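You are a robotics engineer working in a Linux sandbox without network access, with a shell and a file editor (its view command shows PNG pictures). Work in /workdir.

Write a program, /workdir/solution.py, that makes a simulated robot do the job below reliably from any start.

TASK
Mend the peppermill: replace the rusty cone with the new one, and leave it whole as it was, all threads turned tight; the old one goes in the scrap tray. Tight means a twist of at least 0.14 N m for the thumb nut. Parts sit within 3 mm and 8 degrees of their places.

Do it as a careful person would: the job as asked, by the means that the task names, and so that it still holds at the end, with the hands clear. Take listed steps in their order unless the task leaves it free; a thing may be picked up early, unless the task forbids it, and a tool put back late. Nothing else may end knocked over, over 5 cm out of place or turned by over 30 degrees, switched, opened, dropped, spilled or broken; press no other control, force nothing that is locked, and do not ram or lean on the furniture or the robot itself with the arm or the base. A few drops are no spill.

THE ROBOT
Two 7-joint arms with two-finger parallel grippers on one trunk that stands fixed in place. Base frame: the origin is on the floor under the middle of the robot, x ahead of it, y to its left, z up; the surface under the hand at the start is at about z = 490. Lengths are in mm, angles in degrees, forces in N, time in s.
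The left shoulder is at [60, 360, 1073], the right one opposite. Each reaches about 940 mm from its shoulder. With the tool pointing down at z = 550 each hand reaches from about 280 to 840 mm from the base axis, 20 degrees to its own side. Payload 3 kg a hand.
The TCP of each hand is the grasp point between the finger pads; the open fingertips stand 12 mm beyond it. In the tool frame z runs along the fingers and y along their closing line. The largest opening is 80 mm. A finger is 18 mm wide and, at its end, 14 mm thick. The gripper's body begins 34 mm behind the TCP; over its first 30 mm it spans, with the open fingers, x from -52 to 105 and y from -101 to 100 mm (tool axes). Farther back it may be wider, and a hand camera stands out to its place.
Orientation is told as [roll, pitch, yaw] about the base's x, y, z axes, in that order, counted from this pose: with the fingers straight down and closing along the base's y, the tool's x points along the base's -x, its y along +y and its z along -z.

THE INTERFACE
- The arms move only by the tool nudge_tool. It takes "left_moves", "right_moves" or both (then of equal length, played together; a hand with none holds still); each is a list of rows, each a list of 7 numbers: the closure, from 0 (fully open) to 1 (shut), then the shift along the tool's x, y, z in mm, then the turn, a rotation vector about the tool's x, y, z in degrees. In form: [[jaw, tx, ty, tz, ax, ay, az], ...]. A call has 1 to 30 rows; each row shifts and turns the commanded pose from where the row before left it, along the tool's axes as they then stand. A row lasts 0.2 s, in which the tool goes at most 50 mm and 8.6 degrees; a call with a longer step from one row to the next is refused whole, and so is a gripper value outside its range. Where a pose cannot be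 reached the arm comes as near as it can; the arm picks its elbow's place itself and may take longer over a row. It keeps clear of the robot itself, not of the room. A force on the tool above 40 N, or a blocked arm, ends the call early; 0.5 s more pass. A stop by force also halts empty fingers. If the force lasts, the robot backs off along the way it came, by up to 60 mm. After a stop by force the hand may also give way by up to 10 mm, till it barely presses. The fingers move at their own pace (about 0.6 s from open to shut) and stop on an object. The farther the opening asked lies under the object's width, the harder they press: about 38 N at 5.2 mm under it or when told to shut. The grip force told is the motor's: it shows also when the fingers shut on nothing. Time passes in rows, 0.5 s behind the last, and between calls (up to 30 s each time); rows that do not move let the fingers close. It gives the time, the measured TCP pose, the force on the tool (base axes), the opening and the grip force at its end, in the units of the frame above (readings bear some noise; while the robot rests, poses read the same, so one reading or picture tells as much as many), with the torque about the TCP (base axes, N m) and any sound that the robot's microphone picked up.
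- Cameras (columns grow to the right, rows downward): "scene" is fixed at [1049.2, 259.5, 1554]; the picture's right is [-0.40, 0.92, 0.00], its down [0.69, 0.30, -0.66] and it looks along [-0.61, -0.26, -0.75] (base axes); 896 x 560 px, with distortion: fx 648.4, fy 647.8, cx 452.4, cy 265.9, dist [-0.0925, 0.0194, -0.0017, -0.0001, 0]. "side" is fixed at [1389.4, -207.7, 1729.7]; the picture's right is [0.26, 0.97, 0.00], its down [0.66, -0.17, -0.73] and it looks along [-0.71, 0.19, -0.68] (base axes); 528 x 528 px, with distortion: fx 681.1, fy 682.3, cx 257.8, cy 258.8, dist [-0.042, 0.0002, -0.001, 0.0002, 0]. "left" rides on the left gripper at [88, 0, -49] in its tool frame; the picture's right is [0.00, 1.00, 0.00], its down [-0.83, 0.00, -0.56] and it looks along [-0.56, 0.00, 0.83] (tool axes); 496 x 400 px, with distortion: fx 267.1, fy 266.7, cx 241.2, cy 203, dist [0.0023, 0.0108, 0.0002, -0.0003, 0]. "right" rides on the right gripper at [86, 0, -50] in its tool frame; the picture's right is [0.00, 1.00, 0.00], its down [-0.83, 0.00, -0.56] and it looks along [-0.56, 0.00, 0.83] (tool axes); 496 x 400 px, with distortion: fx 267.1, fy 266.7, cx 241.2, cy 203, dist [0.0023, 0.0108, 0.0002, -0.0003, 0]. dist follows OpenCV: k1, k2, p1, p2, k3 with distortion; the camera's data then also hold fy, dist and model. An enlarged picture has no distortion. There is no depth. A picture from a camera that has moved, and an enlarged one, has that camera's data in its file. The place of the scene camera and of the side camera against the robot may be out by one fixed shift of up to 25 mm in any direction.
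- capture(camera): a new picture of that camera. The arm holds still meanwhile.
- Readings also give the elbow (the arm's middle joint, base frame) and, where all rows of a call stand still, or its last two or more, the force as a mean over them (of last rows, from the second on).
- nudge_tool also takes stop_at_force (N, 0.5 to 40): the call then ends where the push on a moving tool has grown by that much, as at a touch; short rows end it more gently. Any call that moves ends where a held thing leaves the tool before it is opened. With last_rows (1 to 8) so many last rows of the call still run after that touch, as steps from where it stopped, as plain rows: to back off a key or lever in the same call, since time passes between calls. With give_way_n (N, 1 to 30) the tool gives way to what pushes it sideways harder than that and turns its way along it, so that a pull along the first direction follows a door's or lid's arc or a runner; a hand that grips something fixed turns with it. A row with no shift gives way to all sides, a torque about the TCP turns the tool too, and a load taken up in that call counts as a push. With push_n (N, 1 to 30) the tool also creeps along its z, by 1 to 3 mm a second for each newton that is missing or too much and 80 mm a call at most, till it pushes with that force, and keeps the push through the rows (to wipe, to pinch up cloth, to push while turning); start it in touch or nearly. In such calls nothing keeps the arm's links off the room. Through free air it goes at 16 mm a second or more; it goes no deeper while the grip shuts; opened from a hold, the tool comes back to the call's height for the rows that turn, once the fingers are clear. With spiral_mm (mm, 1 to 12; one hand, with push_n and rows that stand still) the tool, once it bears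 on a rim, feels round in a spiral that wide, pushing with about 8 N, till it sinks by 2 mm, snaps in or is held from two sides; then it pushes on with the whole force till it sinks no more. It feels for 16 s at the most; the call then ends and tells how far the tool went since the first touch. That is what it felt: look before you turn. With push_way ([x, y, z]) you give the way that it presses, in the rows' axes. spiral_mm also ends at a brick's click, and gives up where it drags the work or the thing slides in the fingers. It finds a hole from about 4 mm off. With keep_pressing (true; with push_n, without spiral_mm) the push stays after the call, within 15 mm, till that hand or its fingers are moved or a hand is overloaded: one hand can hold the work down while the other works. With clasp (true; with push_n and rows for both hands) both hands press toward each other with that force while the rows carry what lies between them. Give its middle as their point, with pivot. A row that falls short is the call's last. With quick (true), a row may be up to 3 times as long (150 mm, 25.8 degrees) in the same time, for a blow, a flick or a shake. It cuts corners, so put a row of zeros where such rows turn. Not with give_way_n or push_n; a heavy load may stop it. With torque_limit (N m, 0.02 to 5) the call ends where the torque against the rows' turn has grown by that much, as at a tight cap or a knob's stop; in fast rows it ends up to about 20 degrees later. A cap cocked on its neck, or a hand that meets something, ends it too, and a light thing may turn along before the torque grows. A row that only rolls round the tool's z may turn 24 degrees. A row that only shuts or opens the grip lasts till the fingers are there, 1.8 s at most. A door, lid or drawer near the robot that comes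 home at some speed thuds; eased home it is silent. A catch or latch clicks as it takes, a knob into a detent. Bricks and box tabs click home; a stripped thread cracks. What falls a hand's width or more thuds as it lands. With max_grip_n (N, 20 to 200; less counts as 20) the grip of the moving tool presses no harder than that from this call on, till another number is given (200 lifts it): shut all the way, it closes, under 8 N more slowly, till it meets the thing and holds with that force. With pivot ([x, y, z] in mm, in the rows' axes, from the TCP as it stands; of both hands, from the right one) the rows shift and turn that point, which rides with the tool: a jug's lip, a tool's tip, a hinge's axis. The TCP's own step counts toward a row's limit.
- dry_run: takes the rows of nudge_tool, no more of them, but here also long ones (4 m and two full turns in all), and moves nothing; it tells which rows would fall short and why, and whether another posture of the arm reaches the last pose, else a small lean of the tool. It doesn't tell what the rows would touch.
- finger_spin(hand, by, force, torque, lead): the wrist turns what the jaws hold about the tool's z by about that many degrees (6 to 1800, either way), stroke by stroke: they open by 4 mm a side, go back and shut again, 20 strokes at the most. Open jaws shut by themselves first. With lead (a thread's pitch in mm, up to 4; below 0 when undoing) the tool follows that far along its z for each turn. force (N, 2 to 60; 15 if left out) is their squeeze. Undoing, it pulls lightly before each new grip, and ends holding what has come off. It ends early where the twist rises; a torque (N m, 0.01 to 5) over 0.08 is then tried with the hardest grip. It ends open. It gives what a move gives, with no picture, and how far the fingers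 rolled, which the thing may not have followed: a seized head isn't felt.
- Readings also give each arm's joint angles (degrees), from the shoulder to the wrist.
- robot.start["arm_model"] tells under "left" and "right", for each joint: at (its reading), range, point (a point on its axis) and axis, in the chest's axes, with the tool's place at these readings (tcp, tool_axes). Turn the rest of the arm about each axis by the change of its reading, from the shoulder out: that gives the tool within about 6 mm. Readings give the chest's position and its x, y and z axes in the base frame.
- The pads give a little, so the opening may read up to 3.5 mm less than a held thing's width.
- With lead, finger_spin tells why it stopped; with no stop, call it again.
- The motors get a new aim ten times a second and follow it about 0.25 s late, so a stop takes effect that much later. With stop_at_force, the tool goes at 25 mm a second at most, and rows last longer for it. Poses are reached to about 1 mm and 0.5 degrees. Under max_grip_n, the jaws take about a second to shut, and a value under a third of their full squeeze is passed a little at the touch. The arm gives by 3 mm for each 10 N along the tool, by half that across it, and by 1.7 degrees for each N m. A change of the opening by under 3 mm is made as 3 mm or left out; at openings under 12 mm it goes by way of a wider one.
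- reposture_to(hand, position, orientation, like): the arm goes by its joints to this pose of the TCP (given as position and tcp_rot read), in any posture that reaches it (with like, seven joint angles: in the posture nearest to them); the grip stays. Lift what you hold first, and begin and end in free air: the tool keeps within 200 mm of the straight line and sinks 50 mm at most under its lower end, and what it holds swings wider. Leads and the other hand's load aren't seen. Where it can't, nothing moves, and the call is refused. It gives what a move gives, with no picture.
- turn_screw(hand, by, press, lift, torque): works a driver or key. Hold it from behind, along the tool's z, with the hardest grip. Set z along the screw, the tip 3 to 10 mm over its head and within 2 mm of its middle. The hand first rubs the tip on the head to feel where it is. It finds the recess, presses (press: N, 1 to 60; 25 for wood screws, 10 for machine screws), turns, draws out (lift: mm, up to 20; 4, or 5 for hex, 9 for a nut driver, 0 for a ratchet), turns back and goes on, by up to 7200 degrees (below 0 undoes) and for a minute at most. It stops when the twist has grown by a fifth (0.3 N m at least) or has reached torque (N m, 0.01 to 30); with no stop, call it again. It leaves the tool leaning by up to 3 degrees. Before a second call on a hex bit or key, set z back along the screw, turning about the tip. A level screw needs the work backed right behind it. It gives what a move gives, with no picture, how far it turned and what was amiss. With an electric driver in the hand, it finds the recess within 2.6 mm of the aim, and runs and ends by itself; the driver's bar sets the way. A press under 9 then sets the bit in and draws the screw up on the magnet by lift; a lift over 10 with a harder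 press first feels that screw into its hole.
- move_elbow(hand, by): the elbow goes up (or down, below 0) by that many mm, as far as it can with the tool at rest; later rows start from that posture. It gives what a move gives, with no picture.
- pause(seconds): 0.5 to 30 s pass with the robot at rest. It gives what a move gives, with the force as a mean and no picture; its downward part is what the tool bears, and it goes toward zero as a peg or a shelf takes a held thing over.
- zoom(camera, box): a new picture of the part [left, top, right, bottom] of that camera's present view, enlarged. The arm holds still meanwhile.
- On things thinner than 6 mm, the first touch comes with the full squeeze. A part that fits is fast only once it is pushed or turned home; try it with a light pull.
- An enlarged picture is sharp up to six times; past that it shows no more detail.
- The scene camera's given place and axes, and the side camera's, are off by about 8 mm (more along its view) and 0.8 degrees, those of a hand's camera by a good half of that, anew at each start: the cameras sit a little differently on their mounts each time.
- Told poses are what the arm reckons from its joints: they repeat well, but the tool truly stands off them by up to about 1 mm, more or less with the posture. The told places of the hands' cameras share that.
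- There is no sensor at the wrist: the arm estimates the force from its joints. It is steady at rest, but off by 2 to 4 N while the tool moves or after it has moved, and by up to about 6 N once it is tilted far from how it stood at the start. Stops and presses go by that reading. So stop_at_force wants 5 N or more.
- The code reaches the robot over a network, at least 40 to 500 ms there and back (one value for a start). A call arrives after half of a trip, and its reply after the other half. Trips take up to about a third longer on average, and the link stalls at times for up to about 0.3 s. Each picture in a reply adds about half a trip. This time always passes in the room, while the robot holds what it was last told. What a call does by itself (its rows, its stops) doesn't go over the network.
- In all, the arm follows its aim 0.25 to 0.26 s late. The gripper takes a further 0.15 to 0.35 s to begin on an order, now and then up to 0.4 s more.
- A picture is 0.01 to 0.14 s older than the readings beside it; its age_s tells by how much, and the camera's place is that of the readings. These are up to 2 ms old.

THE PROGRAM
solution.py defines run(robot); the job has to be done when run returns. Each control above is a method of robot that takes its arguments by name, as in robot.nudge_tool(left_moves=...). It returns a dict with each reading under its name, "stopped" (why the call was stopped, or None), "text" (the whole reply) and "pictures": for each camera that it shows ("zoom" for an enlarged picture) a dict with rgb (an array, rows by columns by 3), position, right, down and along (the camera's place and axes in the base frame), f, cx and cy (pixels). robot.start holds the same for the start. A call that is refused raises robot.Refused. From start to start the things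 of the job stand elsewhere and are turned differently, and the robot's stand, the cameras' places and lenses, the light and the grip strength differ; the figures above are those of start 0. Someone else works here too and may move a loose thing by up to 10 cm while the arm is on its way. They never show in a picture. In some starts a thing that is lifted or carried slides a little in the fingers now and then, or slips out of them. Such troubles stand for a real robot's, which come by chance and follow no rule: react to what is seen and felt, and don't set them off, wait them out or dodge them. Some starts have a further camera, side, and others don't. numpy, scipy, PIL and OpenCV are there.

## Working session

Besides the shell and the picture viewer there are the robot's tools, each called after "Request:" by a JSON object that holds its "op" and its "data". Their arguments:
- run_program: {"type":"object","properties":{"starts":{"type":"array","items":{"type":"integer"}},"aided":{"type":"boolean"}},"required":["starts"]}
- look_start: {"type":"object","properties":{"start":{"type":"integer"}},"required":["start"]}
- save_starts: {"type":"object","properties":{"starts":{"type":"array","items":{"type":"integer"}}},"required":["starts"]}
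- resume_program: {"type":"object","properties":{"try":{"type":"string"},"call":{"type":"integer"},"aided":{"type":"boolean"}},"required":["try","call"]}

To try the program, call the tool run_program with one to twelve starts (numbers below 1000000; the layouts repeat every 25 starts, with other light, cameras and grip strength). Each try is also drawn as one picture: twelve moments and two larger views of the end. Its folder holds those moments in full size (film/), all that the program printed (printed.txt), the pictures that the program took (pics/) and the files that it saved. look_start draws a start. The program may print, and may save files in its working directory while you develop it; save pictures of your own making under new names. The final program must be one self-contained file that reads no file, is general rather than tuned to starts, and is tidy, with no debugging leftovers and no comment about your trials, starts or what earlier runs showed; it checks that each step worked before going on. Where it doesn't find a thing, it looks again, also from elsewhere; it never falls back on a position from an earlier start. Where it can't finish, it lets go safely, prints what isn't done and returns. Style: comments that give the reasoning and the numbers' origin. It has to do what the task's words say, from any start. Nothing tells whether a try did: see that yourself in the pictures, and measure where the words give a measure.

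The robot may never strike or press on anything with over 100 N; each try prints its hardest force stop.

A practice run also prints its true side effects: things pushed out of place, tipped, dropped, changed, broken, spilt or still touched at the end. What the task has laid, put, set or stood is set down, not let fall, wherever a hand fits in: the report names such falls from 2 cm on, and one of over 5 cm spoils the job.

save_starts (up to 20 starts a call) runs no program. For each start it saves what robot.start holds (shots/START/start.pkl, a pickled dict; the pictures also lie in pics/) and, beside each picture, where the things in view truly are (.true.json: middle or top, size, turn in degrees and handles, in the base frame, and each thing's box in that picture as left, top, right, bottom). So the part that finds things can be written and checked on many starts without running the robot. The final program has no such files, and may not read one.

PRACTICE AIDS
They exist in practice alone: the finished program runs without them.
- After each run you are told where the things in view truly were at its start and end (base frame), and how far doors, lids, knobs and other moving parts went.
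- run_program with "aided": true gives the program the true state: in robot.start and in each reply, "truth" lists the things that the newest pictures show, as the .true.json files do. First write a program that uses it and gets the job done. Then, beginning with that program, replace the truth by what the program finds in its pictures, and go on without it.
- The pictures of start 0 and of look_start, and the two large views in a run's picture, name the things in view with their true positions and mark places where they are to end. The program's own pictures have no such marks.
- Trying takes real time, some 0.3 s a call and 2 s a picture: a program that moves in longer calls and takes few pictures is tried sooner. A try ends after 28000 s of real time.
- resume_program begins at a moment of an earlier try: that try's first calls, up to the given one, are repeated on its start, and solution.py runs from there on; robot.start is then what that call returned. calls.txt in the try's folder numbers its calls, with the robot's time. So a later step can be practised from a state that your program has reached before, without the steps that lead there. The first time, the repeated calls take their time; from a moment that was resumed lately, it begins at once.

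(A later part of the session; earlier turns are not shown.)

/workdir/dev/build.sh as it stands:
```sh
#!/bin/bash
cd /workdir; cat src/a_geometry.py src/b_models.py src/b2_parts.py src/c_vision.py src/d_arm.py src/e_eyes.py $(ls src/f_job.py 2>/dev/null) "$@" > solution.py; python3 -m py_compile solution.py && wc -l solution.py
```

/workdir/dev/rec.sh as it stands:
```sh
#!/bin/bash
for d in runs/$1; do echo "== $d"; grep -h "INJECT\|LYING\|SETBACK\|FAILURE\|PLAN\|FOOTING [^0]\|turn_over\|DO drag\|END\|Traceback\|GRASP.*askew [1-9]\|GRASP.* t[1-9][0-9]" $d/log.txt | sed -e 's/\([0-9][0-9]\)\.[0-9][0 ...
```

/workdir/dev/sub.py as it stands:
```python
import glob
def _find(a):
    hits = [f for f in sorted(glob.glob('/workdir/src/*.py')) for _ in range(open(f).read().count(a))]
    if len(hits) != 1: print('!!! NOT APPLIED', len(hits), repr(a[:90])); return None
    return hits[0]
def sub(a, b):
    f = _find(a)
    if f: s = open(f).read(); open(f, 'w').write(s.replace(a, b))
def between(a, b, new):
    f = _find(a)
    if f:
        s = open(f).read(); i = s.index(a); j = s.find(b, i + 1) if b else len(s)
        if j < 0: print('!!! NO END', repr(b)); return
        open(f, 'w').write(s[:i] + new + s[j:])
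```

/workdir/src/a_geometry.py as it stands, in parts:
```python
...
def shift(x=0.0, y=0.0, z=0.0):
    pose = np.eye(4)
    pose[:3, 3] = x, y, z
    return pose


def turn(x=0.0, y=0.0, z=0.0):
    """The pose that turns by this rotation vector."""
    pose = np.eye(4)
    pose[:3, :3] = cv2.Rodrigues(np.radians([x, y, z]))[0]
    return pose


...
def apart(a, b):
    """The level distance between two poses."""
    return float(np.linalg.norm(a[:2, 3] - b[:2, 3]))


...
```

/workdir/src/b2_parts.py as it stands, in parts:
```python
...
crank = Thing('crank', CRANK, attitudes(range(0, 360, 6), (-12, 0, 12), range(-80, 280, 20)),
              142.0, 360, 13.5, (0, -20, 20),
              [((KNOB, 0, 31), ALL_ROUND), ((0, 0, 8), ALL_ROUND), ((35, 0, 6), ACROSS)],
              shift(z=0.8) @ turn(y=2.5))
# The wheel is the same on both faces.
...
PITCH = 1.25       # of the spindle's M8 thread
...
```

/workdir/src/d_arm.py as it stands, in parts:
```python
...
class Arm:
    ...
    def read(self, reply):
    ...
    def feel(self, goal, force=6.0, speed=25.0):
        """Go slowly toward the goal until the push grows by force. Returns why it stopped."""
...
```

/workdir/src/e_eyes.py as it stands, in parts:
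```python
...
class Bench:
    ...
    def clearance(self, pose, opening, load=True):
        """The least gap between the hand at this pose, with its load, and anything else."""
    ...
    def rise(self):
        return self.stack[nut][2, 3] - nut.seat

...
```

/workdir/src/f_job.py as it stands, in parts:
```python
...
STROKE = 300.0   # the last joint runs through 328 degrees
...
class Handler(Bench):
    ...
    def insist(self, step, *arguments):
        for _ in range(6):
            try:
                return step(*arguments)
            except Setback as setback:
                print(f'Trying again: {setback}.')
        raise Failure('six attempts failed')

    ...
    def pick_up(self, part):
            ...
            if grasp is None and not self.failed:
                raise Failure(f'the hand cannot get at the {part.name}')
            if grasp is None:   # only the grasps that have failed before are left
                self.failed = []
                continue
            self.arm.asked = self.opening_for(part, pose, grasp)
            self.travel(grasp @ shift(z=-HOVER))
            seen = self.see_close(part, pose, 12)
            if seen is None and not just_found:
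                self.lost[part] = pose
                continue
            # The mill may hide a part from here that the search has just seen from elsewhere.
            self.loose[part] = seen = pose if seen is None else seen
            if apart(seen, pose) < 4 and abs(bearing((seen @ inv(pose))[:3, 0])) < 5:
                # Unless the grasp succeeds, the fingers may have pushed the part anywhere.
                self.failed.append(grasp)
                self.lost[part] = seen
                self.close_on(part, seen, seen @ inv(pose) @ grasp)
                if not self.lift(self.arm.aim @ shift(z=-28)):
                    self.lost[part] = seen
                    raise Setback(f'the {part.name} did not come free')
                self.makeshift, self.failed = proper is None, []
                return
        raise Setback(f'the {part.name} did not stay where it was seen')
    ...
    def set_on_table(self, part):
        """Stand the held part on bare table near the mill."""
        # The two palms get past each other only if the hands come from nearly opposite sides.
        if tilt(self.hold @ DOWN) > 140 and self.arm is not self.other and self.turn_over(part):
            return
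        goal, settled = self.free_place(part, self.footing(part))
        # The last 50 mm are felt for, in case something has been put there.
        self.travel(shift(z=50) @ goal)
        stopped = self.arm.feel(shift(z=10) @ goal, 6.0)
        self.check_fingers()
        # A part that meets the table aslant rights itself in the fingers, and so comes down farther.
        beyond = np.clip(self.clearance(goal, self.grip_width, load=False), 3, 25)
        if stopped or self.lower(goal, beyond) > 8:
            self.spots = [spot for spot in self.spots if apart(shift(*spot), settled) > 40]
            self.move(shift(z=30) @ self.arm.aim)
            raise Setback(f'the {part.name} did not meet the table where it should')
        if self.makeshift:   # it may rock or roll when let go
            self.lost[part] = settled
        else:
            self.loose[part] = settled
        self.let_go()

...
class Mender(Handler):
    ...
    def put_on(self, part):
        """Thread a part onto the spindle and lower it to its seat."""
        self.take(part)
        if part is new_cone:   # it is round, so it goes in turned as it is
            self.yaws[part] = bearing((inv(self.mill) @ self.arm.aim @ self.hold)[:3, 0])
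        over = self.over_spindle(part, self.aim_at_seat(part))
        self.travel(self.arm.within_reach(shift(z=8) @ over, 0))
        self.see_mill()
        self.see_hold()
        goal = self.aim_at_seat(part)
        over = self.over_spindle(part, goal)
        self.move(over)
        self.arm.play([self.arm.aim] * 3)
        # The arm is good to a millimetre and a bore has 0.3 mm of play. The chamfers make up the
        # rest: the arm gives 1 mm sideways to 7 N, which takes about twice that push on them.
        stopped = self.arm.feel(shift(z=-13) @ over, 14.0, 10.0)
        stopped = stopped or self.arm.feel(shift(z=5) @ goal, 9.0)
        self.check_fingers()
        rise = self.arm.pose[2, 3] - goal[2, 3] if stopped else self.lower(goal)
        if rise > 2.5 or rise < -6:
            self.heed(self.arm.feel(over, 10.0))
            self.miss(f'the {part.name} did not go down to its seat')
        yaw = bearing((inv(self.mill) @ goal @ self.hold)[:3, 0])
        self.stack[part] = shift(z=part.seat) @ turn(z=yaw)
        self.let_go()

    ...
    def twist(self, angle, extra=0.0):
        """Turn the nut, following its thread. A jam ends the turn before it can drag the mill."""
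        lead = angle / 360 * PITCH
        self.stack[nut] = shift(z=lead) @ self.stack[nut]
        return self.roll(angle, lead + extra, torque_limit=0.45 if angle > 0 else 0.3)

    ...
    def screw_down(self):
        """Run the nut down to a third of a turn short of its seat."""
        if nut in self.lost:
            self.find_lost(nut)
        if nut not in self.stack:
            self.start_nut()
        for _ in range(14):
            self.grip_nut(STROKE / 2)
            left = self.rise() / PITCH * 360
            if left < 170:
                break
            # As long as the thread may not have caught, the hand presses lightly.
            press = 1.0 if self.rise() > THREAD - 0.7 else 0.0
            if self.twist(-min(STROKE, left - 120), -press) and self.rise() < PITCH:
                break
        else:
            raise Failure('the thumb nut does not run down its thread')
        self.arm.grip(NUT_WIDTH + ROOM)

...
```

View /tmp/m.png

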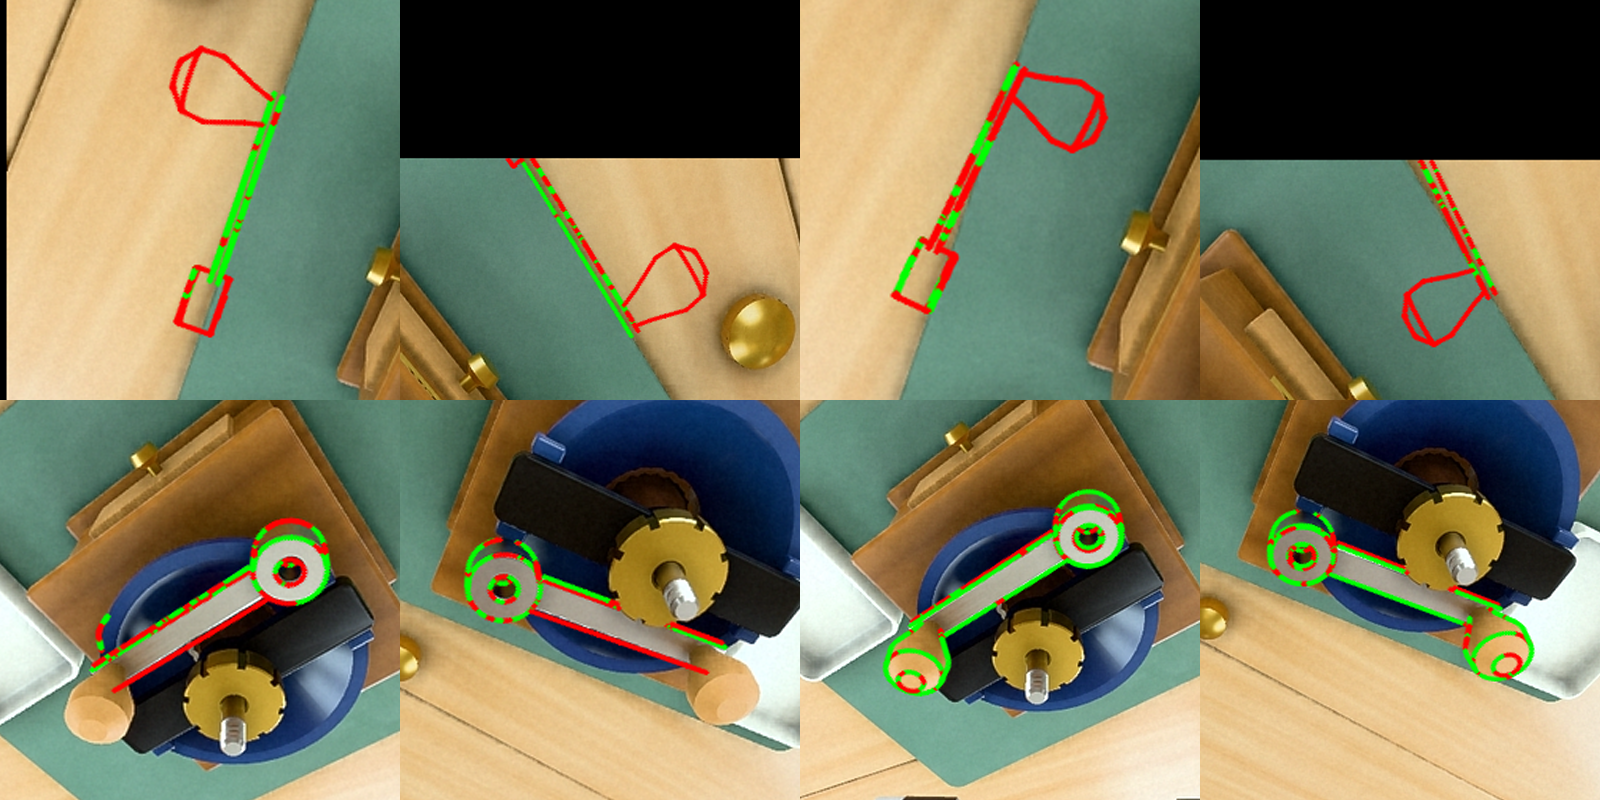

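```bash
cd /workdir; cat > /tmp/ed.py <<'E'
exec(open('/workdir/dev/sub.py').read())
sub("142.0, 360, 13.5, (0, -20, 20),", "142.0, 360, 14.5, (0, -20, 20),")
sub("              shift(z=0.8) @ turn(y=2.5))", "              shift(z=0.8) @ turn(y=2.5), waists=(7.0,))")
sub('''        # A part that meets the table aslant rights itself in the fingers, and so comes down farther.
        beyond = np.clip(self.clearance(goal, self.grip_width, load=False), 3, 25)
''','''        # A part that meets the table aslant rights itself in the fingers and comes down farther.
        # The fingertips stay a millimetre off the table, or they would scrape it as they open.
        beyond = np.clip(self.clearance(goal, self.grip_width, load=False) - 1, 0, 25)
''')
sub('''            if seen is None and not just_found:
                self.lost[part] = pose
                continue
            # The mill may hide a part from here that the search has just seen from elsewhere.
''','''            # The mill may hide a part from here that the search has just seen from elsewhere.
            if seen is None and not (just_found and apart(pose, self.mill) < 150):
                self.lost[part] = pose
                continue
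''')
sub('''        # rest: the arm gives 1 mm sideways to 7 N, which takes about twice that push on them.
        stopped = self.arm.feel(shift(z=-13) @ over, 14.0, 10.0)''','''        # rest: the arm gives 1 mm sideways to 7 N, which takes about twice that push on them. That
        # holds for the tip, and again 12 mm lower, where the spindle thickens under its thread.
        stopped = self.arm.feel(shift(z=-20) @ over, 14.0, 10.0)''')
sub('''        for _ in range(6):
            try:
                return step(*arguments)''','''        for _ in range(10):
            try:
                return step(*arguments)''')
sub("six attempts failed", "ten attempts failed")
sub('''            if self.twist(-min(STROKE, left - 120), -press) and self.rise() < PITCH:
                break
''','''            if self.twist(-min(STROKE, left - 120), -press) and left < 360:
                break   # it has met its seat a little early
''')
E
python3 /tmp/ed.py; sed -i 's/^SEED = .*/SEED = 5/' dev/p4.py; dev/build.sh dev/debug.py dev/p3.py dev/p4.py dev/p5.py
```

```text
2145 solution.py
```

Request:
{"op": "run_program", "data": {"starts": [124,129,135,138,141,145], "aided": true}}

```text
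start 124: the program ran to its end; ended at 1407 s after 486 calls; force stops 0; side effects: none; picture: runs/039_start124/film.png
truly, at the start (base frame, mm): peppermill middle [683.0, 17.0, 866.0], turned -101.0 degrees; new cone middle [760.0, 144.0, 806.0], turned -74.0 degrees; mill bridge middle [688.0, 16.0, 908.0], turned -101.0 degrees; setting wheel middle [688.0, 16.0, 921.0], turned -101.0 degrees; mill crank middle [680.0, -23.0, 946.0], turned -101.0 degrees; thumb nut middle [688.0, 16.0, 951.0], turned -101.0 degrees; rusty cone middle [688.0, 16.0, 894.0], turned -101.0 degrees; scrap tray top [677.0, -154.0, 788.0], turned -75.0 degrees; scrap tray middle [677.0, -154.0, 795.0], turned -75.0 degrees
truly, at the end (base frame, mm): peppermill middle [684.0, 18.0, 866.0], turned -101.0 degrees; new cone middle [688.0, 17.0, 894.0], turned -74.0 degrees; mill bridge middle [689.0, 17.0, 908.0], turned -101.0 degrees; setting wheel middle [688.0, 16.0, 921.0], turned -104.0 degrees; mill crank middle [680.0, -23.0, 945.0], turned -102.0 degrees; thumb nut middle [688.0, 17.0, 951.0], turned -148.0 degrees; rusty cone middle [653.0, -161.0, 810.0], turned -101.0 degrees; scrap tray top [677.0, -155.0, 788.0], turned -75.0 degrees
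Trying again: the crank slipped out of the fingers.
Trying again: the bridge slipped out of the fingers.
Trying again: the thumb nut slipped out of the fingers.
The mill is mended.

start 129: the program ran to its end; ended at 1106 s after 472 calls; force stops 0; side effects: mill cone old was dropped, not set down; picture: runs/039_start129/film.png
truly, at the start (base frame, mm): peppermill middle [792.0, 163.0, 866.0], turned -89.0 degrees; new cone middle [829.0, 389.0, 782.0], turned -2.0 degrees; mill bridge middle [796.0, 164.0, 908.0], turned -89.0 degrees; setting wheel middle [796.0, 164.0, 921.0], turned -89.0 degrees; mill crank middle [797.0, 123.0, 945.0], turned -89.0 degrees; thumb nut middle [796.0, 164.0, 951.0], turned -89.0 degrees; rusty cone middle [796.0, 164.0, 894.0], turned -89.0 degrees; scrap tray top [775.0, -28.0, 788.0], turned -90.0 degrees; scrap tray middle [775.0, -28.0, 795.0], turned -90.0 degrees
truly, at the end (base frame, mm): peppermill middle [789.0, 167.0, 866.0], turned -89.0 degrees; new cone middle [794.0, 167.0, 894.0], turned -33.0 degrees; mill bridge middle [606.0, 339.0, 776.0], turned 1.0 degrees; setting wheel middle [635.0, 116.0, 775.0], turned 47.0 degrees; mill crank middle [577.0, 230.0, 789.0], turned -132.0 degrees; thumb nut middle [653.0, 194.0, 781.0], turned 115.0 degrees; rusty cone middle [751.0, -28.0, 810.0], turned -87.0 degrees; scrap tray top [775.0, -28.0, 788.0], turned -90.0 degrees
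Trying again: the thumb nut slipped out of the fingers.
Trying again: the rusty cone slipped out of the fingers.
Trying again: the new cone slipped out of the fingers.
Trying again: the bridge did not go down to its seat.
Trying again: the bridge did not go down to its seat.
Trying again: the bridge slipped out of the fingers.
Trying again: the bridge did not go down to its seat.
Trying again: the bridge did not go down to its seat.
Trying again: the bridge did not go down to its seat.
Trying again: the bridge did not go down to its seat.
Trying again: the bridge did not go down to its seat.
Trying again: the bridge did not go down to its seat.
Trying again: the bridge did not go down to its seat.
Stopped: ten attempts failed. Not done: put on the bridge, put on the setting wheel, put on the crank, screw the thumb nut on tight.

start 135: the program ran to its end; ended at 1064 s after 515 calls; force stops 0; side effects: mill crank was dropped, not set down; mill wheel was dropped, not set down; picture: runs/039_start135/film.png
truly, at the start (base frame, mm): peppermill middle [731.0, 78.0, 866.0], turned -92.0 degrees; new cone middle [741.0, 366.0, 782.0], turned 141.0 degrees; mill bridge middle [736.0, 78.0, 908.0], turned -92.0 degrees; setting wheel middle [736.0, 78.0, 921.0], turned -92.0 degrees; mill crank middle [734.0, 38.0, 946.0], turned -92.0 degrees; thumb nut middle [736.0, 78.0, 951.0], turned -92.0 degrees; rusty cone middle [736.0, 78.0, 894.0], turned -92.0 degrees; scrap tray top [678.0, -46.0, 788.0], turned -92.0 degrees
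truly, at the end (base frame, mm): peppermill middle [730.0, 80.0, 866.0], turned -92.0 degrees; new cone middle [735.0, 81.0, 894.0], turned 153.0 degrees; mill bridge middle [735.0, 81.0, 908.0], turned -93.0 degrees; setting wheel middle [735.0, 80.0, 921.0], turned -68.0 degrees; mill crank middle [731.0, 40.0, 945.0], turned -95.0 degrees; thumb nut middle [735.0, 80.0, 951.0], turned -169.0 degrees; rusty cone middle [678.0, -46.0, 810.0], turned -72.0 degrees; scrap tray top [678.0, -46.0, 788.0], turned -92.0 degrees
Trying again: the crank slipped out of the fingers.
Trying again: the bridge slipped out of the fingers.
Trying again: the setting wheel slipped out of the fingers.
Trying again: the crank slipped out of the fingers.
Trying again: the thumb nut did not meet the spindle.
Trying again: the thumb nut did not meet the spindle.
Trying again: the fingers did not close on the thumb nut.
The mill is mended.

start 138: the program ran to its end; ended at 2638 s after 573 calls; force stops 0; side effects: mill wheel was dropped, not set down; mill crank was dropped, not set down; mill bridge was dropped, not set down; picture: runs/039_start138/film.png
truly, at the start (base frame, mm): peppermill middle [700.0, -32.0, 866.0], turned -99.0 degrees; new cone middle [729.0, 148.0, 806.0], turned -131.0 degrees; mill bridge middle [704.0, -32.0, 908.0], turned -99.0 degrees; setting wheel middle [704.0, -32.0, 921.0], turned -99.0 degrees; mill crank middle [698.0, -72.0, 945.0], turned -99.0 degrees; thumb nut middle [704.0, -32.0, 951.0], turned -99.0 degrees; rusty cone middle [704.0, -32.0, 894.0], turned -99.0 degrees; scrap tray top [692.0, -188.0, 788.0], turned -86.0 degrees; scrap tray middle [692.0, -188.0, 795.0], turned -86.0 degrees
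truly, at the end (base frame, mm): peppermill middle [701.0, -32.0, 866.0], turned -99.0 degrees; new cone middle [729.0, 148.0, 806.0], turned -131.0 degrees; mill bridge middle [568.0, -20.0, 784.0], turned -128.0 degrees; setting wheel middle [482.0, -15.0, 775.0], turned 101.0 degrees; mill crank middle [514.0, 105.0, 789.0], turned 89.0 degrees; thumb nut middle [557.0, 6.0, 781.0], turned 108.0 degrees; rusty cone middle [705.0, -32.0, 894.0], turned -99.0 degrees; scrap tray top [692.0, -188.0, 788.0], turned -86.0 degrees; green work board middle [755.0, -25.0, 777.0], turned -86.0 degrees; scrap tray middle [692.0, -188.0, 795.0], turned -86.0 degrees
Trying again: the crank slipped out of the fingers.
Trying again: the crank slipped out of the fingers.
Trying again: the setting wheel slipped out of the fingers.
Trying again: the bridge slipped out of the fingers.
Trying again: the bridge did not stay where it was seen.
EXC RuntimeError: watchdog

start 141: the program ran to its end; ended at 956 s after 417 calls; force stops 0; side effects: mill cone old was dropped, not set down; mill wheel was dropped, not set down; mill nut was dropped, not set down; mill bridge was dropped, not set down; picture: runs/039_start141/film.png
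truly, at the start (base frame, mm): peppermill middle [652.0, 98.0, 866.0], turned -69.0 degrees; new cone middle [701.0, 288.0, 806.0], turned -97.0 degrees; mill bridge middle [656.0, 100.0, 908.0], turned -69.0 degrees; setting wheel middle [656.0, 100.0, 921.0], turned -69.0 degrees; mill crank middle [670.0, 62.0, 946.0], turned -69.0 degrees; thumb nut middle [656.0, 100.0, 951.0], turned -69.0 degrees; rusty cone middle [656.0, 100.0, 894.0], turned -69.0 degrees; scrap tray top [625.0, -78.0, 788.0], turned -90.0 degrees; scrap tray middle [625.0, -78.0, 795.0], turned -90.0 degrees
truly, at the end (base frame, mm): peppermill middle [651.0, 98.0, 866.0], turned -70.0 degrees; new cone middle [656.0, 99.0, 894.0], turned -99.0 degrees; mill bridge middle [656.0, 100.0, 908.0], turned 110.0 degrees; setting wheel middle [656.0, 99.0, 921.0], turned -92.0 degrees; mill crank middle [669.0, 62.0, 945.0], turned -71.0 degrees; thumb nut middle [656.0, 100.0, 951.0], turned -139.0 degrees; rusty cone middle [625.0, -78.0, 810.0], turned -66.0 degrees; scrap tray top [625.0, -78.0, 788.0], turned -90.0 degrees
truly, parts that move: white mailer right front ear turns from 90 (shut) to 0 (open) degrees: -0 at the start, -0 to -0 on the way, -0 at the end; white mailer front wall turns from 90 (shut) to 0 (open) degrees: 0 at the start, 0 to 0 on the way, 0 at the end
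Trying again: the thumb nut slipped out of the fingers.
Trying again: the setting wheel slipped out of the fingers.
Trying again: the bridge slipped out of the fingers.
Trying again: the rusty cone slipped out of the fingers.
Trying again: the new cone slipped out of the fingers.
The mill is mended.

start 145: the program ran to its end; ended at 1266 s after 543 calls; force stops 0; side effects: mill nut was dropped, not set down; mill wheel was dropped, not set down; mill bridge was dropped, not set down; mill crank was dropped, not set down; picture: runs/039_start145/film.png
truly, at the start (base frame, mm): peppermill middle [708.0, 14.0, 866.0], turned -93.0 degrees; new cone middle [737.0, 152.0, 806.0], turned 88.0 degrees; mill bridge middle [712.0, 13.0, 908.0], turned -93.0 degrees; setting wheel middle [712.0, 13.0, 921.0], turned -93.0 degrees; mill crank middle [710.0, -27.0, 946.0], turned -93.0 degrees; thumb nut middle [712.0, 13.0, 951.0], turned -93.0 degrees; rusty cone middle [712.0, 14.0, 894.0], turned -93.0 degrees; scrap tray top [675.0, -178.0, 788.0], turned -90.0 degrees; scrap tray middle [675.0, -178.0, 795.0], turned -90.0 degrees; green work board middle [750.0, -20.0, 777.0], turned -90.0 degrees
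truly, at the end (base frame, mm): peppermill middle [708.0, 14.0, 866.0], turned -93.0 degrees; new cone middle [712.0, 14.0, 894.0], turned 88.0 degrees; mill bridge middle [712.0, 15.0, 908.0], turned -93.0 degrees; setting wheel middle [713.0, 14.0, 921.0], turned -127.0 degrees; mill crank middle [710.0, -26.0, 945.0], turned -94.0 degrees; thumb nut middle [712.0, 14.0, 951.0], turned -177.0 degrees; rusty cone middle [647.0, -179.0, 810.0], turned -173.0 degrees; scrap tray top [673.0, -191.0, 788.0], turned -83.0 degrees; green work board middle [750.0, -20.0, 777.0], turned -90.0 degrees
Trying again: the thumb nut slipped out of the fingers.
Trying again: the thumb nut slipped out of the fingers.
Trying again: the crank slipped out of the fingers.
Trying again: the fingers met something at the crank.
Trying again: the rusty cone slipped out of the fingers.
Trying again: the bridge slipped out of the fingers.
Trying again: the setting wheel slipped out of the fingers.
The mill is mended.
```

```bash
cd /workdir; dev/rec.sh '039_*' 165 | grep -v "score 0\.[0-2]\|score -\|tray\|END\|new cone.*t0\]\|slipped out\|proper_grasp none\|LYING.* t0\] gap 0.0.*tilt 0 "
```

```text
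== runs/039_start124
103|204 INJECT crank 0 of 19 at [ 0. 0. 198.5]
115|224 LYING crank at [689. 17. 948.] score 0.44 [689 17 936 y-99.6 t2.5] gap 7.2 truth [682, -24, 952] tilt 5 off [0.6 1.8 2.2] 44s
119|260 LYING crank at [683. -22. 954.] score 0.43 [689 17 936 y-99.4 t2.5] gap 7.1 truth [682, -24, 952] tilt 5 off [0.7 1.8 2.8] 44s
127|326 LYING crank at [ 611. -188. 792.] score 0.33 [607 -228 800 y-9.0 t71.2] gap -0.0 truth [682, -24, 952] tilt 5 off [ -37.7 -229.6 -153.6] 49s
135|395 LYING crank at [654. -7. 896.] score 0.50 [689 17 936 y-99.4 t2.5] gap 7.1 truth [682, -24, 952] tilt 5 off [0.6 1.7 2.6] 48s
139|428 LYING crank at [683. -22. 955.] score 0.42 [689 17 936 y-99.5 t2.5] gap 7.0 truth [682, -24, 952] tilt 5 off [0.4 1.8 2.6] 39s
143|460 LYING crank at [713. -18. 896.] score 0.48 [689 17 936 y-99.6 t2.5] gap 7.2 truth [682, -24, 952] tilt 5 off [0.7 1.7 2.5] 40s
147|492 LYING crank at [683. -22. 955.] score 0.45 [689 17 936 y-99.4 t2.5] gap 7.1 truth [682, -24, 952] tilt 5 off [0.7 1.6 2.5] 52s
155|558 LYING crank at [724. 41. 896.] score 0.43 [689 17 935 y-100.0 t2.5] gap 7.2 truth [682, -24, 952] tilt 5 off [0.6 1.7 1.8] 48s
159|592 LYING crank at [683. -22. 954.] score 0.43 [689 17 936 y-99.3 t2.5] gap 7.2 truth [682, -24, 952] tilt 5 off [0.8 1.7 2.8] 53s
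163|629 LYING crank at [844. 157. 792.] score 0.31 [865 170 796 y175.8 t111.8] gap 0.0 truth [682, -24, 952] tilt 5 off [ 145.2 216. -164.8] 52s
182|773 LYING crank at [631. 174. 792.] score 0.34 [715 80 804 y168.5 t105] gap -0.4 truth [682, -24, 952] tilt 5 off [ -1.6 130.9 -152.4] 28s
228|953 INJECT bridge 19 of 24 at [-177.8 175.4 69]
341|1179 INJECT thumb nut 7 of 17 at [-100 21 195.5 ]
== runs/039_start129
36|89 LYING new cone at [816. 392. 793.] score 0.57 [829 367 787 y178.9 t103.6] gap 0.0 truth [829, 389, 782] tilt 104 off [ 0.4 -0.3 0.6] 18s
93|199 INJECT thumb nut 11 of 21 at [-143 30 191]
163|352 INJECT rusty cone 11 of 16 at [ -46 -192 152]
188|402 PLAN makeshift_grasp ok 3.1
191|415 GRASP new cone [828 368 787 y137.4 t103.7] tool [829 406 786 88 -35 0.8 ] askew 68 truth [829, 389, 782] tilt 104 off [0.2 0.6 0.3]
197|424 FOOTING 24
216|470 INJECT new cone 12 of 15 at [ -0.52 -0.44 221]
236|524 LYING new cone at [765. 193. 897.] score 0.63 [785 161 895 y-86.3 t66.4] gap -0.3 truth [766, 159, 903] tilt 67 off [-0.4 -0.1 1. ] 20s
236|524 PLAN makeshift_grasp ok 5.8
238|541 GRASP new cone [785 161 895 y-101.8 t66.1] tool [749 157 918 9.87 -1.12 -22] askew 44 truth [766, 159, 903] tilt 67 off [-0.7 -0.1 1.1]
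289|643 SETBACK the bridge did not go down to its seat
297|652 SETBACK the bridge did not go down to its seat
319|718 INJECT bridge 16 of 43 at [-125 115 191]
344|784 SETBACK the bridge did not go down to its seat
352|793 SETBACK the bridge did not go down to its seat
384|884 SETBACK the bridge did not go down to its seat
393|896 SETBACK the bridge did not go down to its seat
424|982 SETBACK the bridge did not go down to its seat
432|991 SETBACK the bridge did not go down to its seat
463|1078 SETBACK the bridge did not go down to its seat
463|1078 FAILURE ten attempts failed
== runs/039_start135
32|70 LYING new cone at [728. 340. 792.] score 0.55 [738 344 787 y176.9 t103.5] gap 0.0 truth [741, 366, 782] tilt 104 off [-1.5 0.3 0.1] 19s
103|204 INJECT crank 12 of 24 at [-151 96 198.5 ]
120|292 LYING crank at [495. 174. 793.] score 0.74 [578 182 771 y-170.6 t2.5] gap 0.0 truth [540, 175, 789] tilt 3 off [-1.1 0.4 0.3] 68s
178|428 GRASP new cone [738 345 787 y89.8 t103.1] tool [740 383 786 85 -43 2.17] askew 60 truth [741, 366, 782] tilt 104 off [-1.2 0.8 0.2]
184|436 FOOTING 15
220|511 INJECT bridge 1 of 16 at [-285 -34 130.3 ]
253|587 INJECT setting wheel 6 of 15 at [-142 -36 190]
286|650 INJECT crank 3 of 20 at [-175 111 190]
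295|668 LYING crank at [557. 191. 792.] score 0.73 [559 191 770 y-169.7 t2.5] gap 0.0 truth [521, 183, 789] tilt 3 off [-1.4 0.9 0.2] 49s
326|744 SETBACK the thumb nut did not meet the spindle
333|751 SETBACK the thumb nut did not meet the spindle
355|799 SETBACK the fingers did not close on the thumb nut
== runs/039_start138
103|224 INJECT crank 9 of 19 at [-191 97 198.5 ]
112|245 LYING crank at [522. 37. 792.] score 0.69 [459 -10 787 y27.8 t163.1] gap 0.0 truth [497, 11, 779] tilt 163 off [ 0.4 -0. 0.3] 37s
114|272 GRASP crank [458 -11 787 y28.4 t165.9] tool [ 489 5.29 789 -150 1.4 3.28] askew 164 truth [497, 11, 779] tilt 163 off [-0.8 -1.3 -1.5]
120|282 DO turn_over crank
138|338 LYING crank at [508. -36. 792.] score 0.60 [509 -36 770 y89.5 t2.5] gap 0.0 truth [508, 3, 789] tilt 3 off [1.8 0.8 0.1] 64s
140|369 GRASP crank [508 -37 771 y89.0 t2.5] tool [509 43 798 -90 1.67 -1.08] askew 4 truth [508, 3, 789] tilt 3 off [0.7 0.1 0.5]
158|404 LYING crank at [513. 66. 792.] score 0.56 [514 64 770 y88.9 t2.5] gap 0.0 truth [514, 104, 789] tilt 3 off [1.6 0.7 0.1] 58s
180|474 INJECT setting wheel 15 of 46 at [-89 6.35 197.5 ]
192|497 LYING setting wheel at [563. -28. 792.] score 0.64 [563 -28 772 y105.1 t0] gap -2.4 truth [562, -29, 775] tilt 0 off [1.6 0. 2.8] 17s
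192|497 PLAN makeshift_grasp ok 20.8
194|522 GRASP setting wheel [561 -29 771 y-29.9 t0] tool [ 561 -29 786 -224 -14 -14.2 ] askew 20 truth [562, -29, 775] tilt 0 off [-0.4 -0.9 1.6]
234|606 INJECT bridge 5 of 18 at [-112 -45 198.5 ]
243|626 LYING bridge at [557. -35. 792.] score 0.40 [570 -20 779 y52.0 t10.5] gap -5.8 truth [568, -20, 784] tilt 10 off [ 0.9 -0.5 1.8] 24s
247|655 LYING bridge at [569. -21. 786.] score 0.41 [570 -20 779 y51.9 t10.7] gap -5.8 truth [568, -20, 784] tilt 10 off [ 0.8 -0.6 2. ] 46s
251|684 LYING bridge at [ 617. -162. 792.] score 0.44 [679 -238 809 y3.9 t108.1] gap -1.7 truth [568, -20, 784] tilt 10 off [ 111.4 -212.1 23.9] 36s
263|773 LYING bridge at [672. -57. 896.] score 0.36 [719 -114 870 y7.7 t112.1] gap -0.8 truth [568, -20, 784] tilt 10 off [151. -88.3 83.8] 30s
267|802 LYING bridge at [ 719. -108. 868.] score 0.32 [638 -154 824 y100.6 t116.6] gap 1.6 truth [568, -20, 784] tilt 10 off [ 76.7 -134.2 38. ] 47s
271|833 LYING bridge at [681. 2. 896.] score 0.40 [713 33 900 y169.4 t86.6] gap -1.0 truth [568, -20, 784] tilt 10 off [144.3 46.9 116.5] 35s
275|863 LYING bridge at [712. 27. 900.] score 0.55 [720 46 876 y173.8 t82.3] gap 1.2 truth [568, -20, 784] tilt 10 off [151.2 60.3 93.1] 40s
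275|863 PLAN makeshift_grasp none 0.4
275|863 DO drag bridge
286|910 LYING bridge at [565. -24. 792.] score 0.39 [569 -20 779 y51.9 t10.6] gap -5.9 truth [568, -20, 784] tilt 10 off [ 0.7 -0.4 2.2] 27s
290|940 LYING bridge at [569. -20. 786.] score 0.39 [570 -20 779 y51.9 t10.8] gap -6.0 truth [568, -20, 784] tilt 10 off [ 0.8 -0.4 2. ] 27s
294|968 LYING bridge at [830. 183. 792.] score 0.46 [802 196 802 y2.5 t97] gap 1.2 truth [568, -20, 784] tilt 10 off [234.3 223.3 17.4] 27s
298|997 LYING bridge at [802. 203. 801.] score 0.50 [801 194 785 y4.4 t97.7] gap 0.0 truth [568, -20, 784] tilt 10 off [232.7 221.1 1. ] 26s
306|1051 LYING bridge at [681. 2. 896.] score 0.41 [714 32 899 y169.6 t86.6] gap -1.2 truth [568, -20, 784] tilt 10 off [145.8 46.5 115.7] 28s
310|1080 LYING bridge at [714. 26. 900.] score 0.47 [720 33 880 y168.2 t99.3] gap -0.7 truth [568, -20, 784] tilt 10 off [153.9 60.1 95.9] 29s
314|1109 LYING bridge at [740. -7. 896.] score 0.44 [716 33 900 y169.5 t86.6] gap -0.7 truth [568, -20, 784] tilt 10 off [147.8 46.9 116.6] 28s
318|1139 LYING bridge at [716. 27. 901.] score 0.55 [706 36 880 y169.5 t97.9] gap 1.0 truth [568, -20, 784] tilt 10 off [139.5 62.8 95.9] 28s
318|1139 PLAN makeshift_grasp none 0.0
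318|1139 DO drag bridge
332|1197 LYING bridge at [563. -26. 792.] score 0.40 [569 -20 779 y51.9 t10.7] gap -6.0 truth [568, -20, 784] tilt 10 off [ 0.8 -0.4 2.1] 23s
336|1226 LYING bridge at [569. -20. 786.] score 0.38 [569 -20 779 y51.9 t10.8] gap -6.1 truth [568, -20, 784] tilt 10 off [ 0.7 -0.2 2.2] 28s
344|1282 LYING bridge at [832. 182. 792.] score 0.42 [787 197 806 y180.0 t102.2] gap -0.2 truth [568, -20, 784] tilt 10 off [219. 223.7 21.3] 28s
348|1311 LYING bridge at [787. 204. 805.] score 0.50 [771 192 787 y4.1 t97.9] gap 0.1 truth [568, -20, 784] tilt 10 off [202.9 219.1 2.4] 26s
352|1339 LYING bridge at [ 623. -166. 792.] score 0.30 [696 -140 801 y3.4 t79.5] gap -1.8 truth [568, -20, 784] tilt 10 off [ 129.2 -127.2 18.4] 23s
356|1366 LYING bridge at [681. 3. 896.] score 0.40 [722 31 901 y170.9 t86.5] gap 0.9 truth [568, -20, 784] tilt 10 off [153.1 45.5 117.9] 27s
360|1395 LYING bridge at [721. 26. 902.] score 0.58 [720 34 881 y170.3 t98.7] gap 1.2 truth [568, -20, 784] tilt 10 off [153.4 60.7 96.9] 25s
360|1395 PLAN makeshift_grasp none 0.0
360|1395 DO drag bridge
375|1452 LYING bridge at [564. -25. 792.] score 0.36 [569 -20 779 y51.9 t10.8] gap -6.1 truth [568, -20, 784] tilt 10 off [ 0.7 -0.2 2.1] 20s
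379|1479 LYING bridge at [569. -20. 786.] score 0.38 [569 -20 779 y51.9 t10.4] gap -6.0 truth [568, -20, 784] tilt 10 off [ 0.8 -0.3 2.3] 25s
383|1507 LYING bridge at [834. 182. 792.] score 0.50 [799 194 785 y4.6 t94.9] gap 0.0 truth [568, -20, 784] tilt 10 off [231.3 220.9 1. ] 25s
387|1535 LYING bridge at [799. 201. 785.] score 0.50 [812 195 785 y4.3 t97.3] gap 0.5 truth [568, -20, 784] tilt 10 off [243.9 222.3 1.2] 28s
395|1592 LYING bridge at [681. 3. 896.] score 0.36 [709 34 905 y171.3 t86.6] gap 0.6 truth [568, -20, 784] tilt 10 off [140. 48.1 121.8] 27s
399|1621 LYING bridge at [708. 28. 906.] score 0.31 [709 41 865 y170.7 t86] gap -5.2 truth [568, -20, 784] tilt 10 off [140.2 55.1 82.4] 27s
403|1650 LYING bridge at [741. -7. 896.] score 0.42 [717 33 901 y171.0 t86.3] gap -0.6 truth [568, -20, 784] tilt 10 off [148.3 47. 118.3] 29s
407|1680 LYING bridge at [716. 27. 902.] score 0.54 [707 36 881 y169.6 t97.8] gap 1.3 truth [568, -20, 784] tilt 10 off [140.1 63.1 96.6] 27s
407|1680 PLAN makeshift_grasp none 0.0
407|1680 DO drag bridge
422|1739 LYING bridge at [561. -28. 792.] score 0.37 [569 -20 779 y51.9 t10.5] gap -6.2 truth [568, -20, 784] tilt 10 off [ 0.7 -0.2 2.2] 23s
426|1770 LYING bridge at [569. -20. 786.] score 0.37 [569 -20 779 y51.9 t10] gap -6.1 truth [568, -20, 784] tilt 10 off [ 0.6 -0.3 1.6] 28s
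434|1828 LYING bridge at [852. 181. 792.] score 0.48 [807 195 785 y4.5 t95.2] gap 0.0 truth [568, -20, 784] tilt 10 off [238.5 222. 0.6] 26s
438|1856 LYING bridge at [807. 202. 785.] score 0.52 [811 195 787 y3.2 t97.4] gap 0.0 truth [568, -20, 784] tilt 10 off [243.1 222.2 2.5] 25s
438|1856 PLAN makeshift_grasp none 0.0
438|1856 DO drag bridge
449|1900 LYING bridge at [838. 189. 792.] score 0.58 [815 196 791 y4.4 t99.5] gap 0.8 truth [568, -20, 784] tilt 10 off [247.2 223.4 6.3] 19s
449|1900 PLAN makeshift_grasp none 0.0
449|1900 DO drag bridge
460|1945 LYING bridge at [843. 189. 792.] score 0.44 [794 196 797 y3.3 t99.2] gap 1.7 truth [568, -20, 784] tilt 10 off [225.7 222.8 12.7] 19s
464|1971 LYING bridge at [794. 203. 797.] score 0.58 [782 195 794 y3.9 t101.9] gap 0.8 truth [568, -20, 784] tilt 10 off [214.1 221.5 8.8] 24s
464|1971 PLAN makeshift_grasp none 0.0
464|1971 DO drag bridge
475|2014 LYING bridge at [832. 188. 792.] score 0.48 [813 196 788 y4.3 t95.4] gap 1.6 truth [568, -20, 784] tilt 10 off [244.9 223. 3.9] 21s
479|2043 LYING bridge at [813. 203. 788.] score 0.50 [806 196 791 y4.1 t97.4] gap 1.5 truth [568, -20, 784] tilt 10 off [238.1 222.9 6.5] 26s
483|2071 LYING bridge at [741. 196. 792.] score 0.52 [795 195 792 y3.5 t97.8] gap 1.1 truth [568, -20, 784] tilt 10 off [226.7 221.8 7.7] 26s
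483|2071 PLAN makeshift_grasp none 0.0
483|2071 DO drag bridge
487|2103 SETBACK the bridge did not stay where it was seen
494|2116 LYING bridge at [833. 188. 792.] score 0.50 [795 194 785 y4.3 t95.6] gap 0.2 truth [568, -20, 784] tilt 10 off [226.6 221. 0.8] 21s
498|2145 LYING bridge at [795. 201. 785.] score 0.50 [806 195 785 y4.7 t97.5] gap -0.0 truth [568, -20, 784] tilt 10 off [237.8 221.6 0.7] 24s
502|2172 LYING bridge at [745. 197. 792.] score 0.50 [771 193 791 y2.7 t97.7] gap -0.1 truth [568, -20, 784] tilt 10 off [202.7 219.7 6.3] 25s
506|2201 LYING bridge at [771. 200. 790.] score 0.50 [780 194 791 y3.0 t97.6] gap 0.6 truth [568, -20, 784] tilt 10 off [212.1 220.7 6.6] 25s
514|2259 LYING bridge at [677. 193. 792.] score 0.51 [724 190 795 y3.3 t98.4] gap 0.6 truth [568, -20, 784] tilt 10 off [155.6 216.7 10.4] 26s
518|2288 LYING bridge at [724. 197. 794.] score 0.52 [727 190 793 y3.4 t98] gap 0.9 truth [568, -20, 784] tilt 10 off [159.4 217.1 8.2] 26s
518|2288 PLAN makeshift_grasp none 0.0
518|2288 DO drag bridge
529|2333 LYING bridge at [817. 186. 792.] score 0.49 [796 195 790 y4.5 t94.8] gap 1.5 truth [568, -20, 784] tilt 10 off [228. 221.7 5.8] 21s
533|2361 LYING bridge at [796. 202. 790.] score 0.50 [791 195 792 y4.4 t97.6] gap 1.6 truth [568, -20, 784] tilt 10 off [222.6 222. 7.3] 28s
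537|2390 LYING bridge at [598. 28. 792.] score 0.37 [569 -19 779 y51.9 t9.6] gap -6.6 truth [568, -20, 784] tilt 10 off [0.4 0.2 2. ] 26s
541|2419 LYING bridge at [568. -20. 786.] score 0.36 [569 -19 779 y51.9 t10.3] gap -6.4 truth [568, -20, 784] tilt 10 off [0.4 0. 1.6] 26s
545|2449 LYING bridge at [706. 194. 792.] score 0.50 [727 190 795 y2.8 t98] gap 0.0 truth [568, -20, 784] tilt 10 off [159.5 216.8 10.4] 29s
549|2479 LYING bridge at [727. 197. 794.] score 0.49 [728 190 791 y4.0 t97.9] gap 0.9 truth [568, -20, 784] tilt 10 off [160.5 217. 7. ] 29s
553|2509 LYING bridge at [580. -9. 792.] score 0.36 [569 -19 779 y51.9 t10.5] gap -6.3 truth [568, -20, 784] tilt 10 off [ 0.6 -0.1 1.8] 27s
557|2538 LYING bridge at [569. -20. 786.] score 0.37 [569 -19 779 y51.9 t11.1] gap -6.3 truth [568, -20, 784] tilt 10 off [ 0.7 -0. 2.3] 28s
561|2569 LYING bridge at [622. 187. 792.] score 0.54 [691 186 791 y2.6 t98.5] gap -1.4 truth [568, -20, 784] tilt 10 off [122.8 212.9 6.4] 27s
561|2569 PLAN makeshift_grasp none 0.0
561|2569 DO drag bridge
572|2615 LYING bridge at [613. 170. 792.] score 0.34 [662 188 801 y5.8 t91.7] gap -1.7 truth [568, -20, 784] tilt 10 off [ 95.1 202.3 17.6] 21s
573|2638 Traceback (most recent call last):
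== runs/039_start141
89|202 INJECT thumb nut 11 of 21 at [-159 31 191]
134|306 INJECT setting wheel 22 of 35 at [-156 -42 197.5 ]
164|378 INJECT bridge 6 of 19 at [-185 -9.82 198.5 ]
173|398 PLAN makeshift_grasp ok 3.4
175|424 GRASP bridge [492 99 770 y164.8 t0.5] tool [ 466 106 785. -195 1.53 4.03] askew 4 truth [492, 100, 776] tilt 0 off [ 0.1 -0.3 1.4]
213|526 INJECT rusty cone 9 of 14 at [ -30 -176 161]
== runs/039_start145
91|196 INJECT thumb nut 8 of 21 at [-126 25 191.7 ]
140|309 INJECT crank 0 of 24 at [ 0. 0. 198.5]
156|365 LYING crank at [ 606. -161. 793.] score 0.80 [666 -196 804 y152.2 t167.1] gap -0.1 truth [627, -178, 792] tilt 167 off [ 0.5 -1.2 0.7] 45s
158|392 GRASP crank [666 -196 804 y152.4 t168.1] tool [ 589 -161 787 -176 -1.05 3.85] askew 172 truth [627, -178, 792] tilt 167 off [ 0.4 -1.2 -0.1]
161|399 SETBACK the fingers met something at the crank
168|415 LYING crank at [ 603. -188. 793.] score 0.82 [666 -196 805 y152.4 t166.5] gap 0.0 truth [627, -178, 792] tilt 167 off [ 0.3 -1.1 1.1] 56s
171|448 GRASP crank [666 -196 804 y151.9 t166.5] tool [ 589 -160 789 2.82 -2.62 5.2 ] askew 172 truth [627, -178, 792] tilt 167 off [ 0.2 -0.6 0.7]
177|457 SETBACK the crank was not seen in the fingers
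177|457 DO turn_over crank
180|466 SETBACK the crank was not seen in the fingers
200|521 LYING crank at [533. 126. 793.] score 0.66 [535 124 771 y119.0 t2.5] gap 0.0 truth [516, 161, 789] tilt 3 off [-0.3 -0.6 0.3] 37s
290|723 INJECT bridge 13 of 21 at [-60 -14.8 191]
302|752 LYING bridge at [560. -3. 793.] score 0.63 [555 -20 772 y75.2 t0] gap -2.7 truth [555, -20, 776] tilt 0 off [ 0. -0.8 3.4] 33s
304|775 GRASP bridge [555 -19 771 y75.0 t0.6] tool [ 543 -62 783 -104 -3.65 0.46] askew 4 truth [555, -20, 776] tilt 0 off [0.2 0.1 2.3]
346|884 INJECT setting wheel 9 of 15 at [-59 12 189]
358|905 PLAN makeshift_grasp ok 52.4
360|942 GRASP setting wheel [611 24 784 y105.4 t0.1] tool [611 24 801 -29 -13 -24] askew 28 truth [611, 24, 789] tilt 0 off [0.1 0.5 0.7]
```

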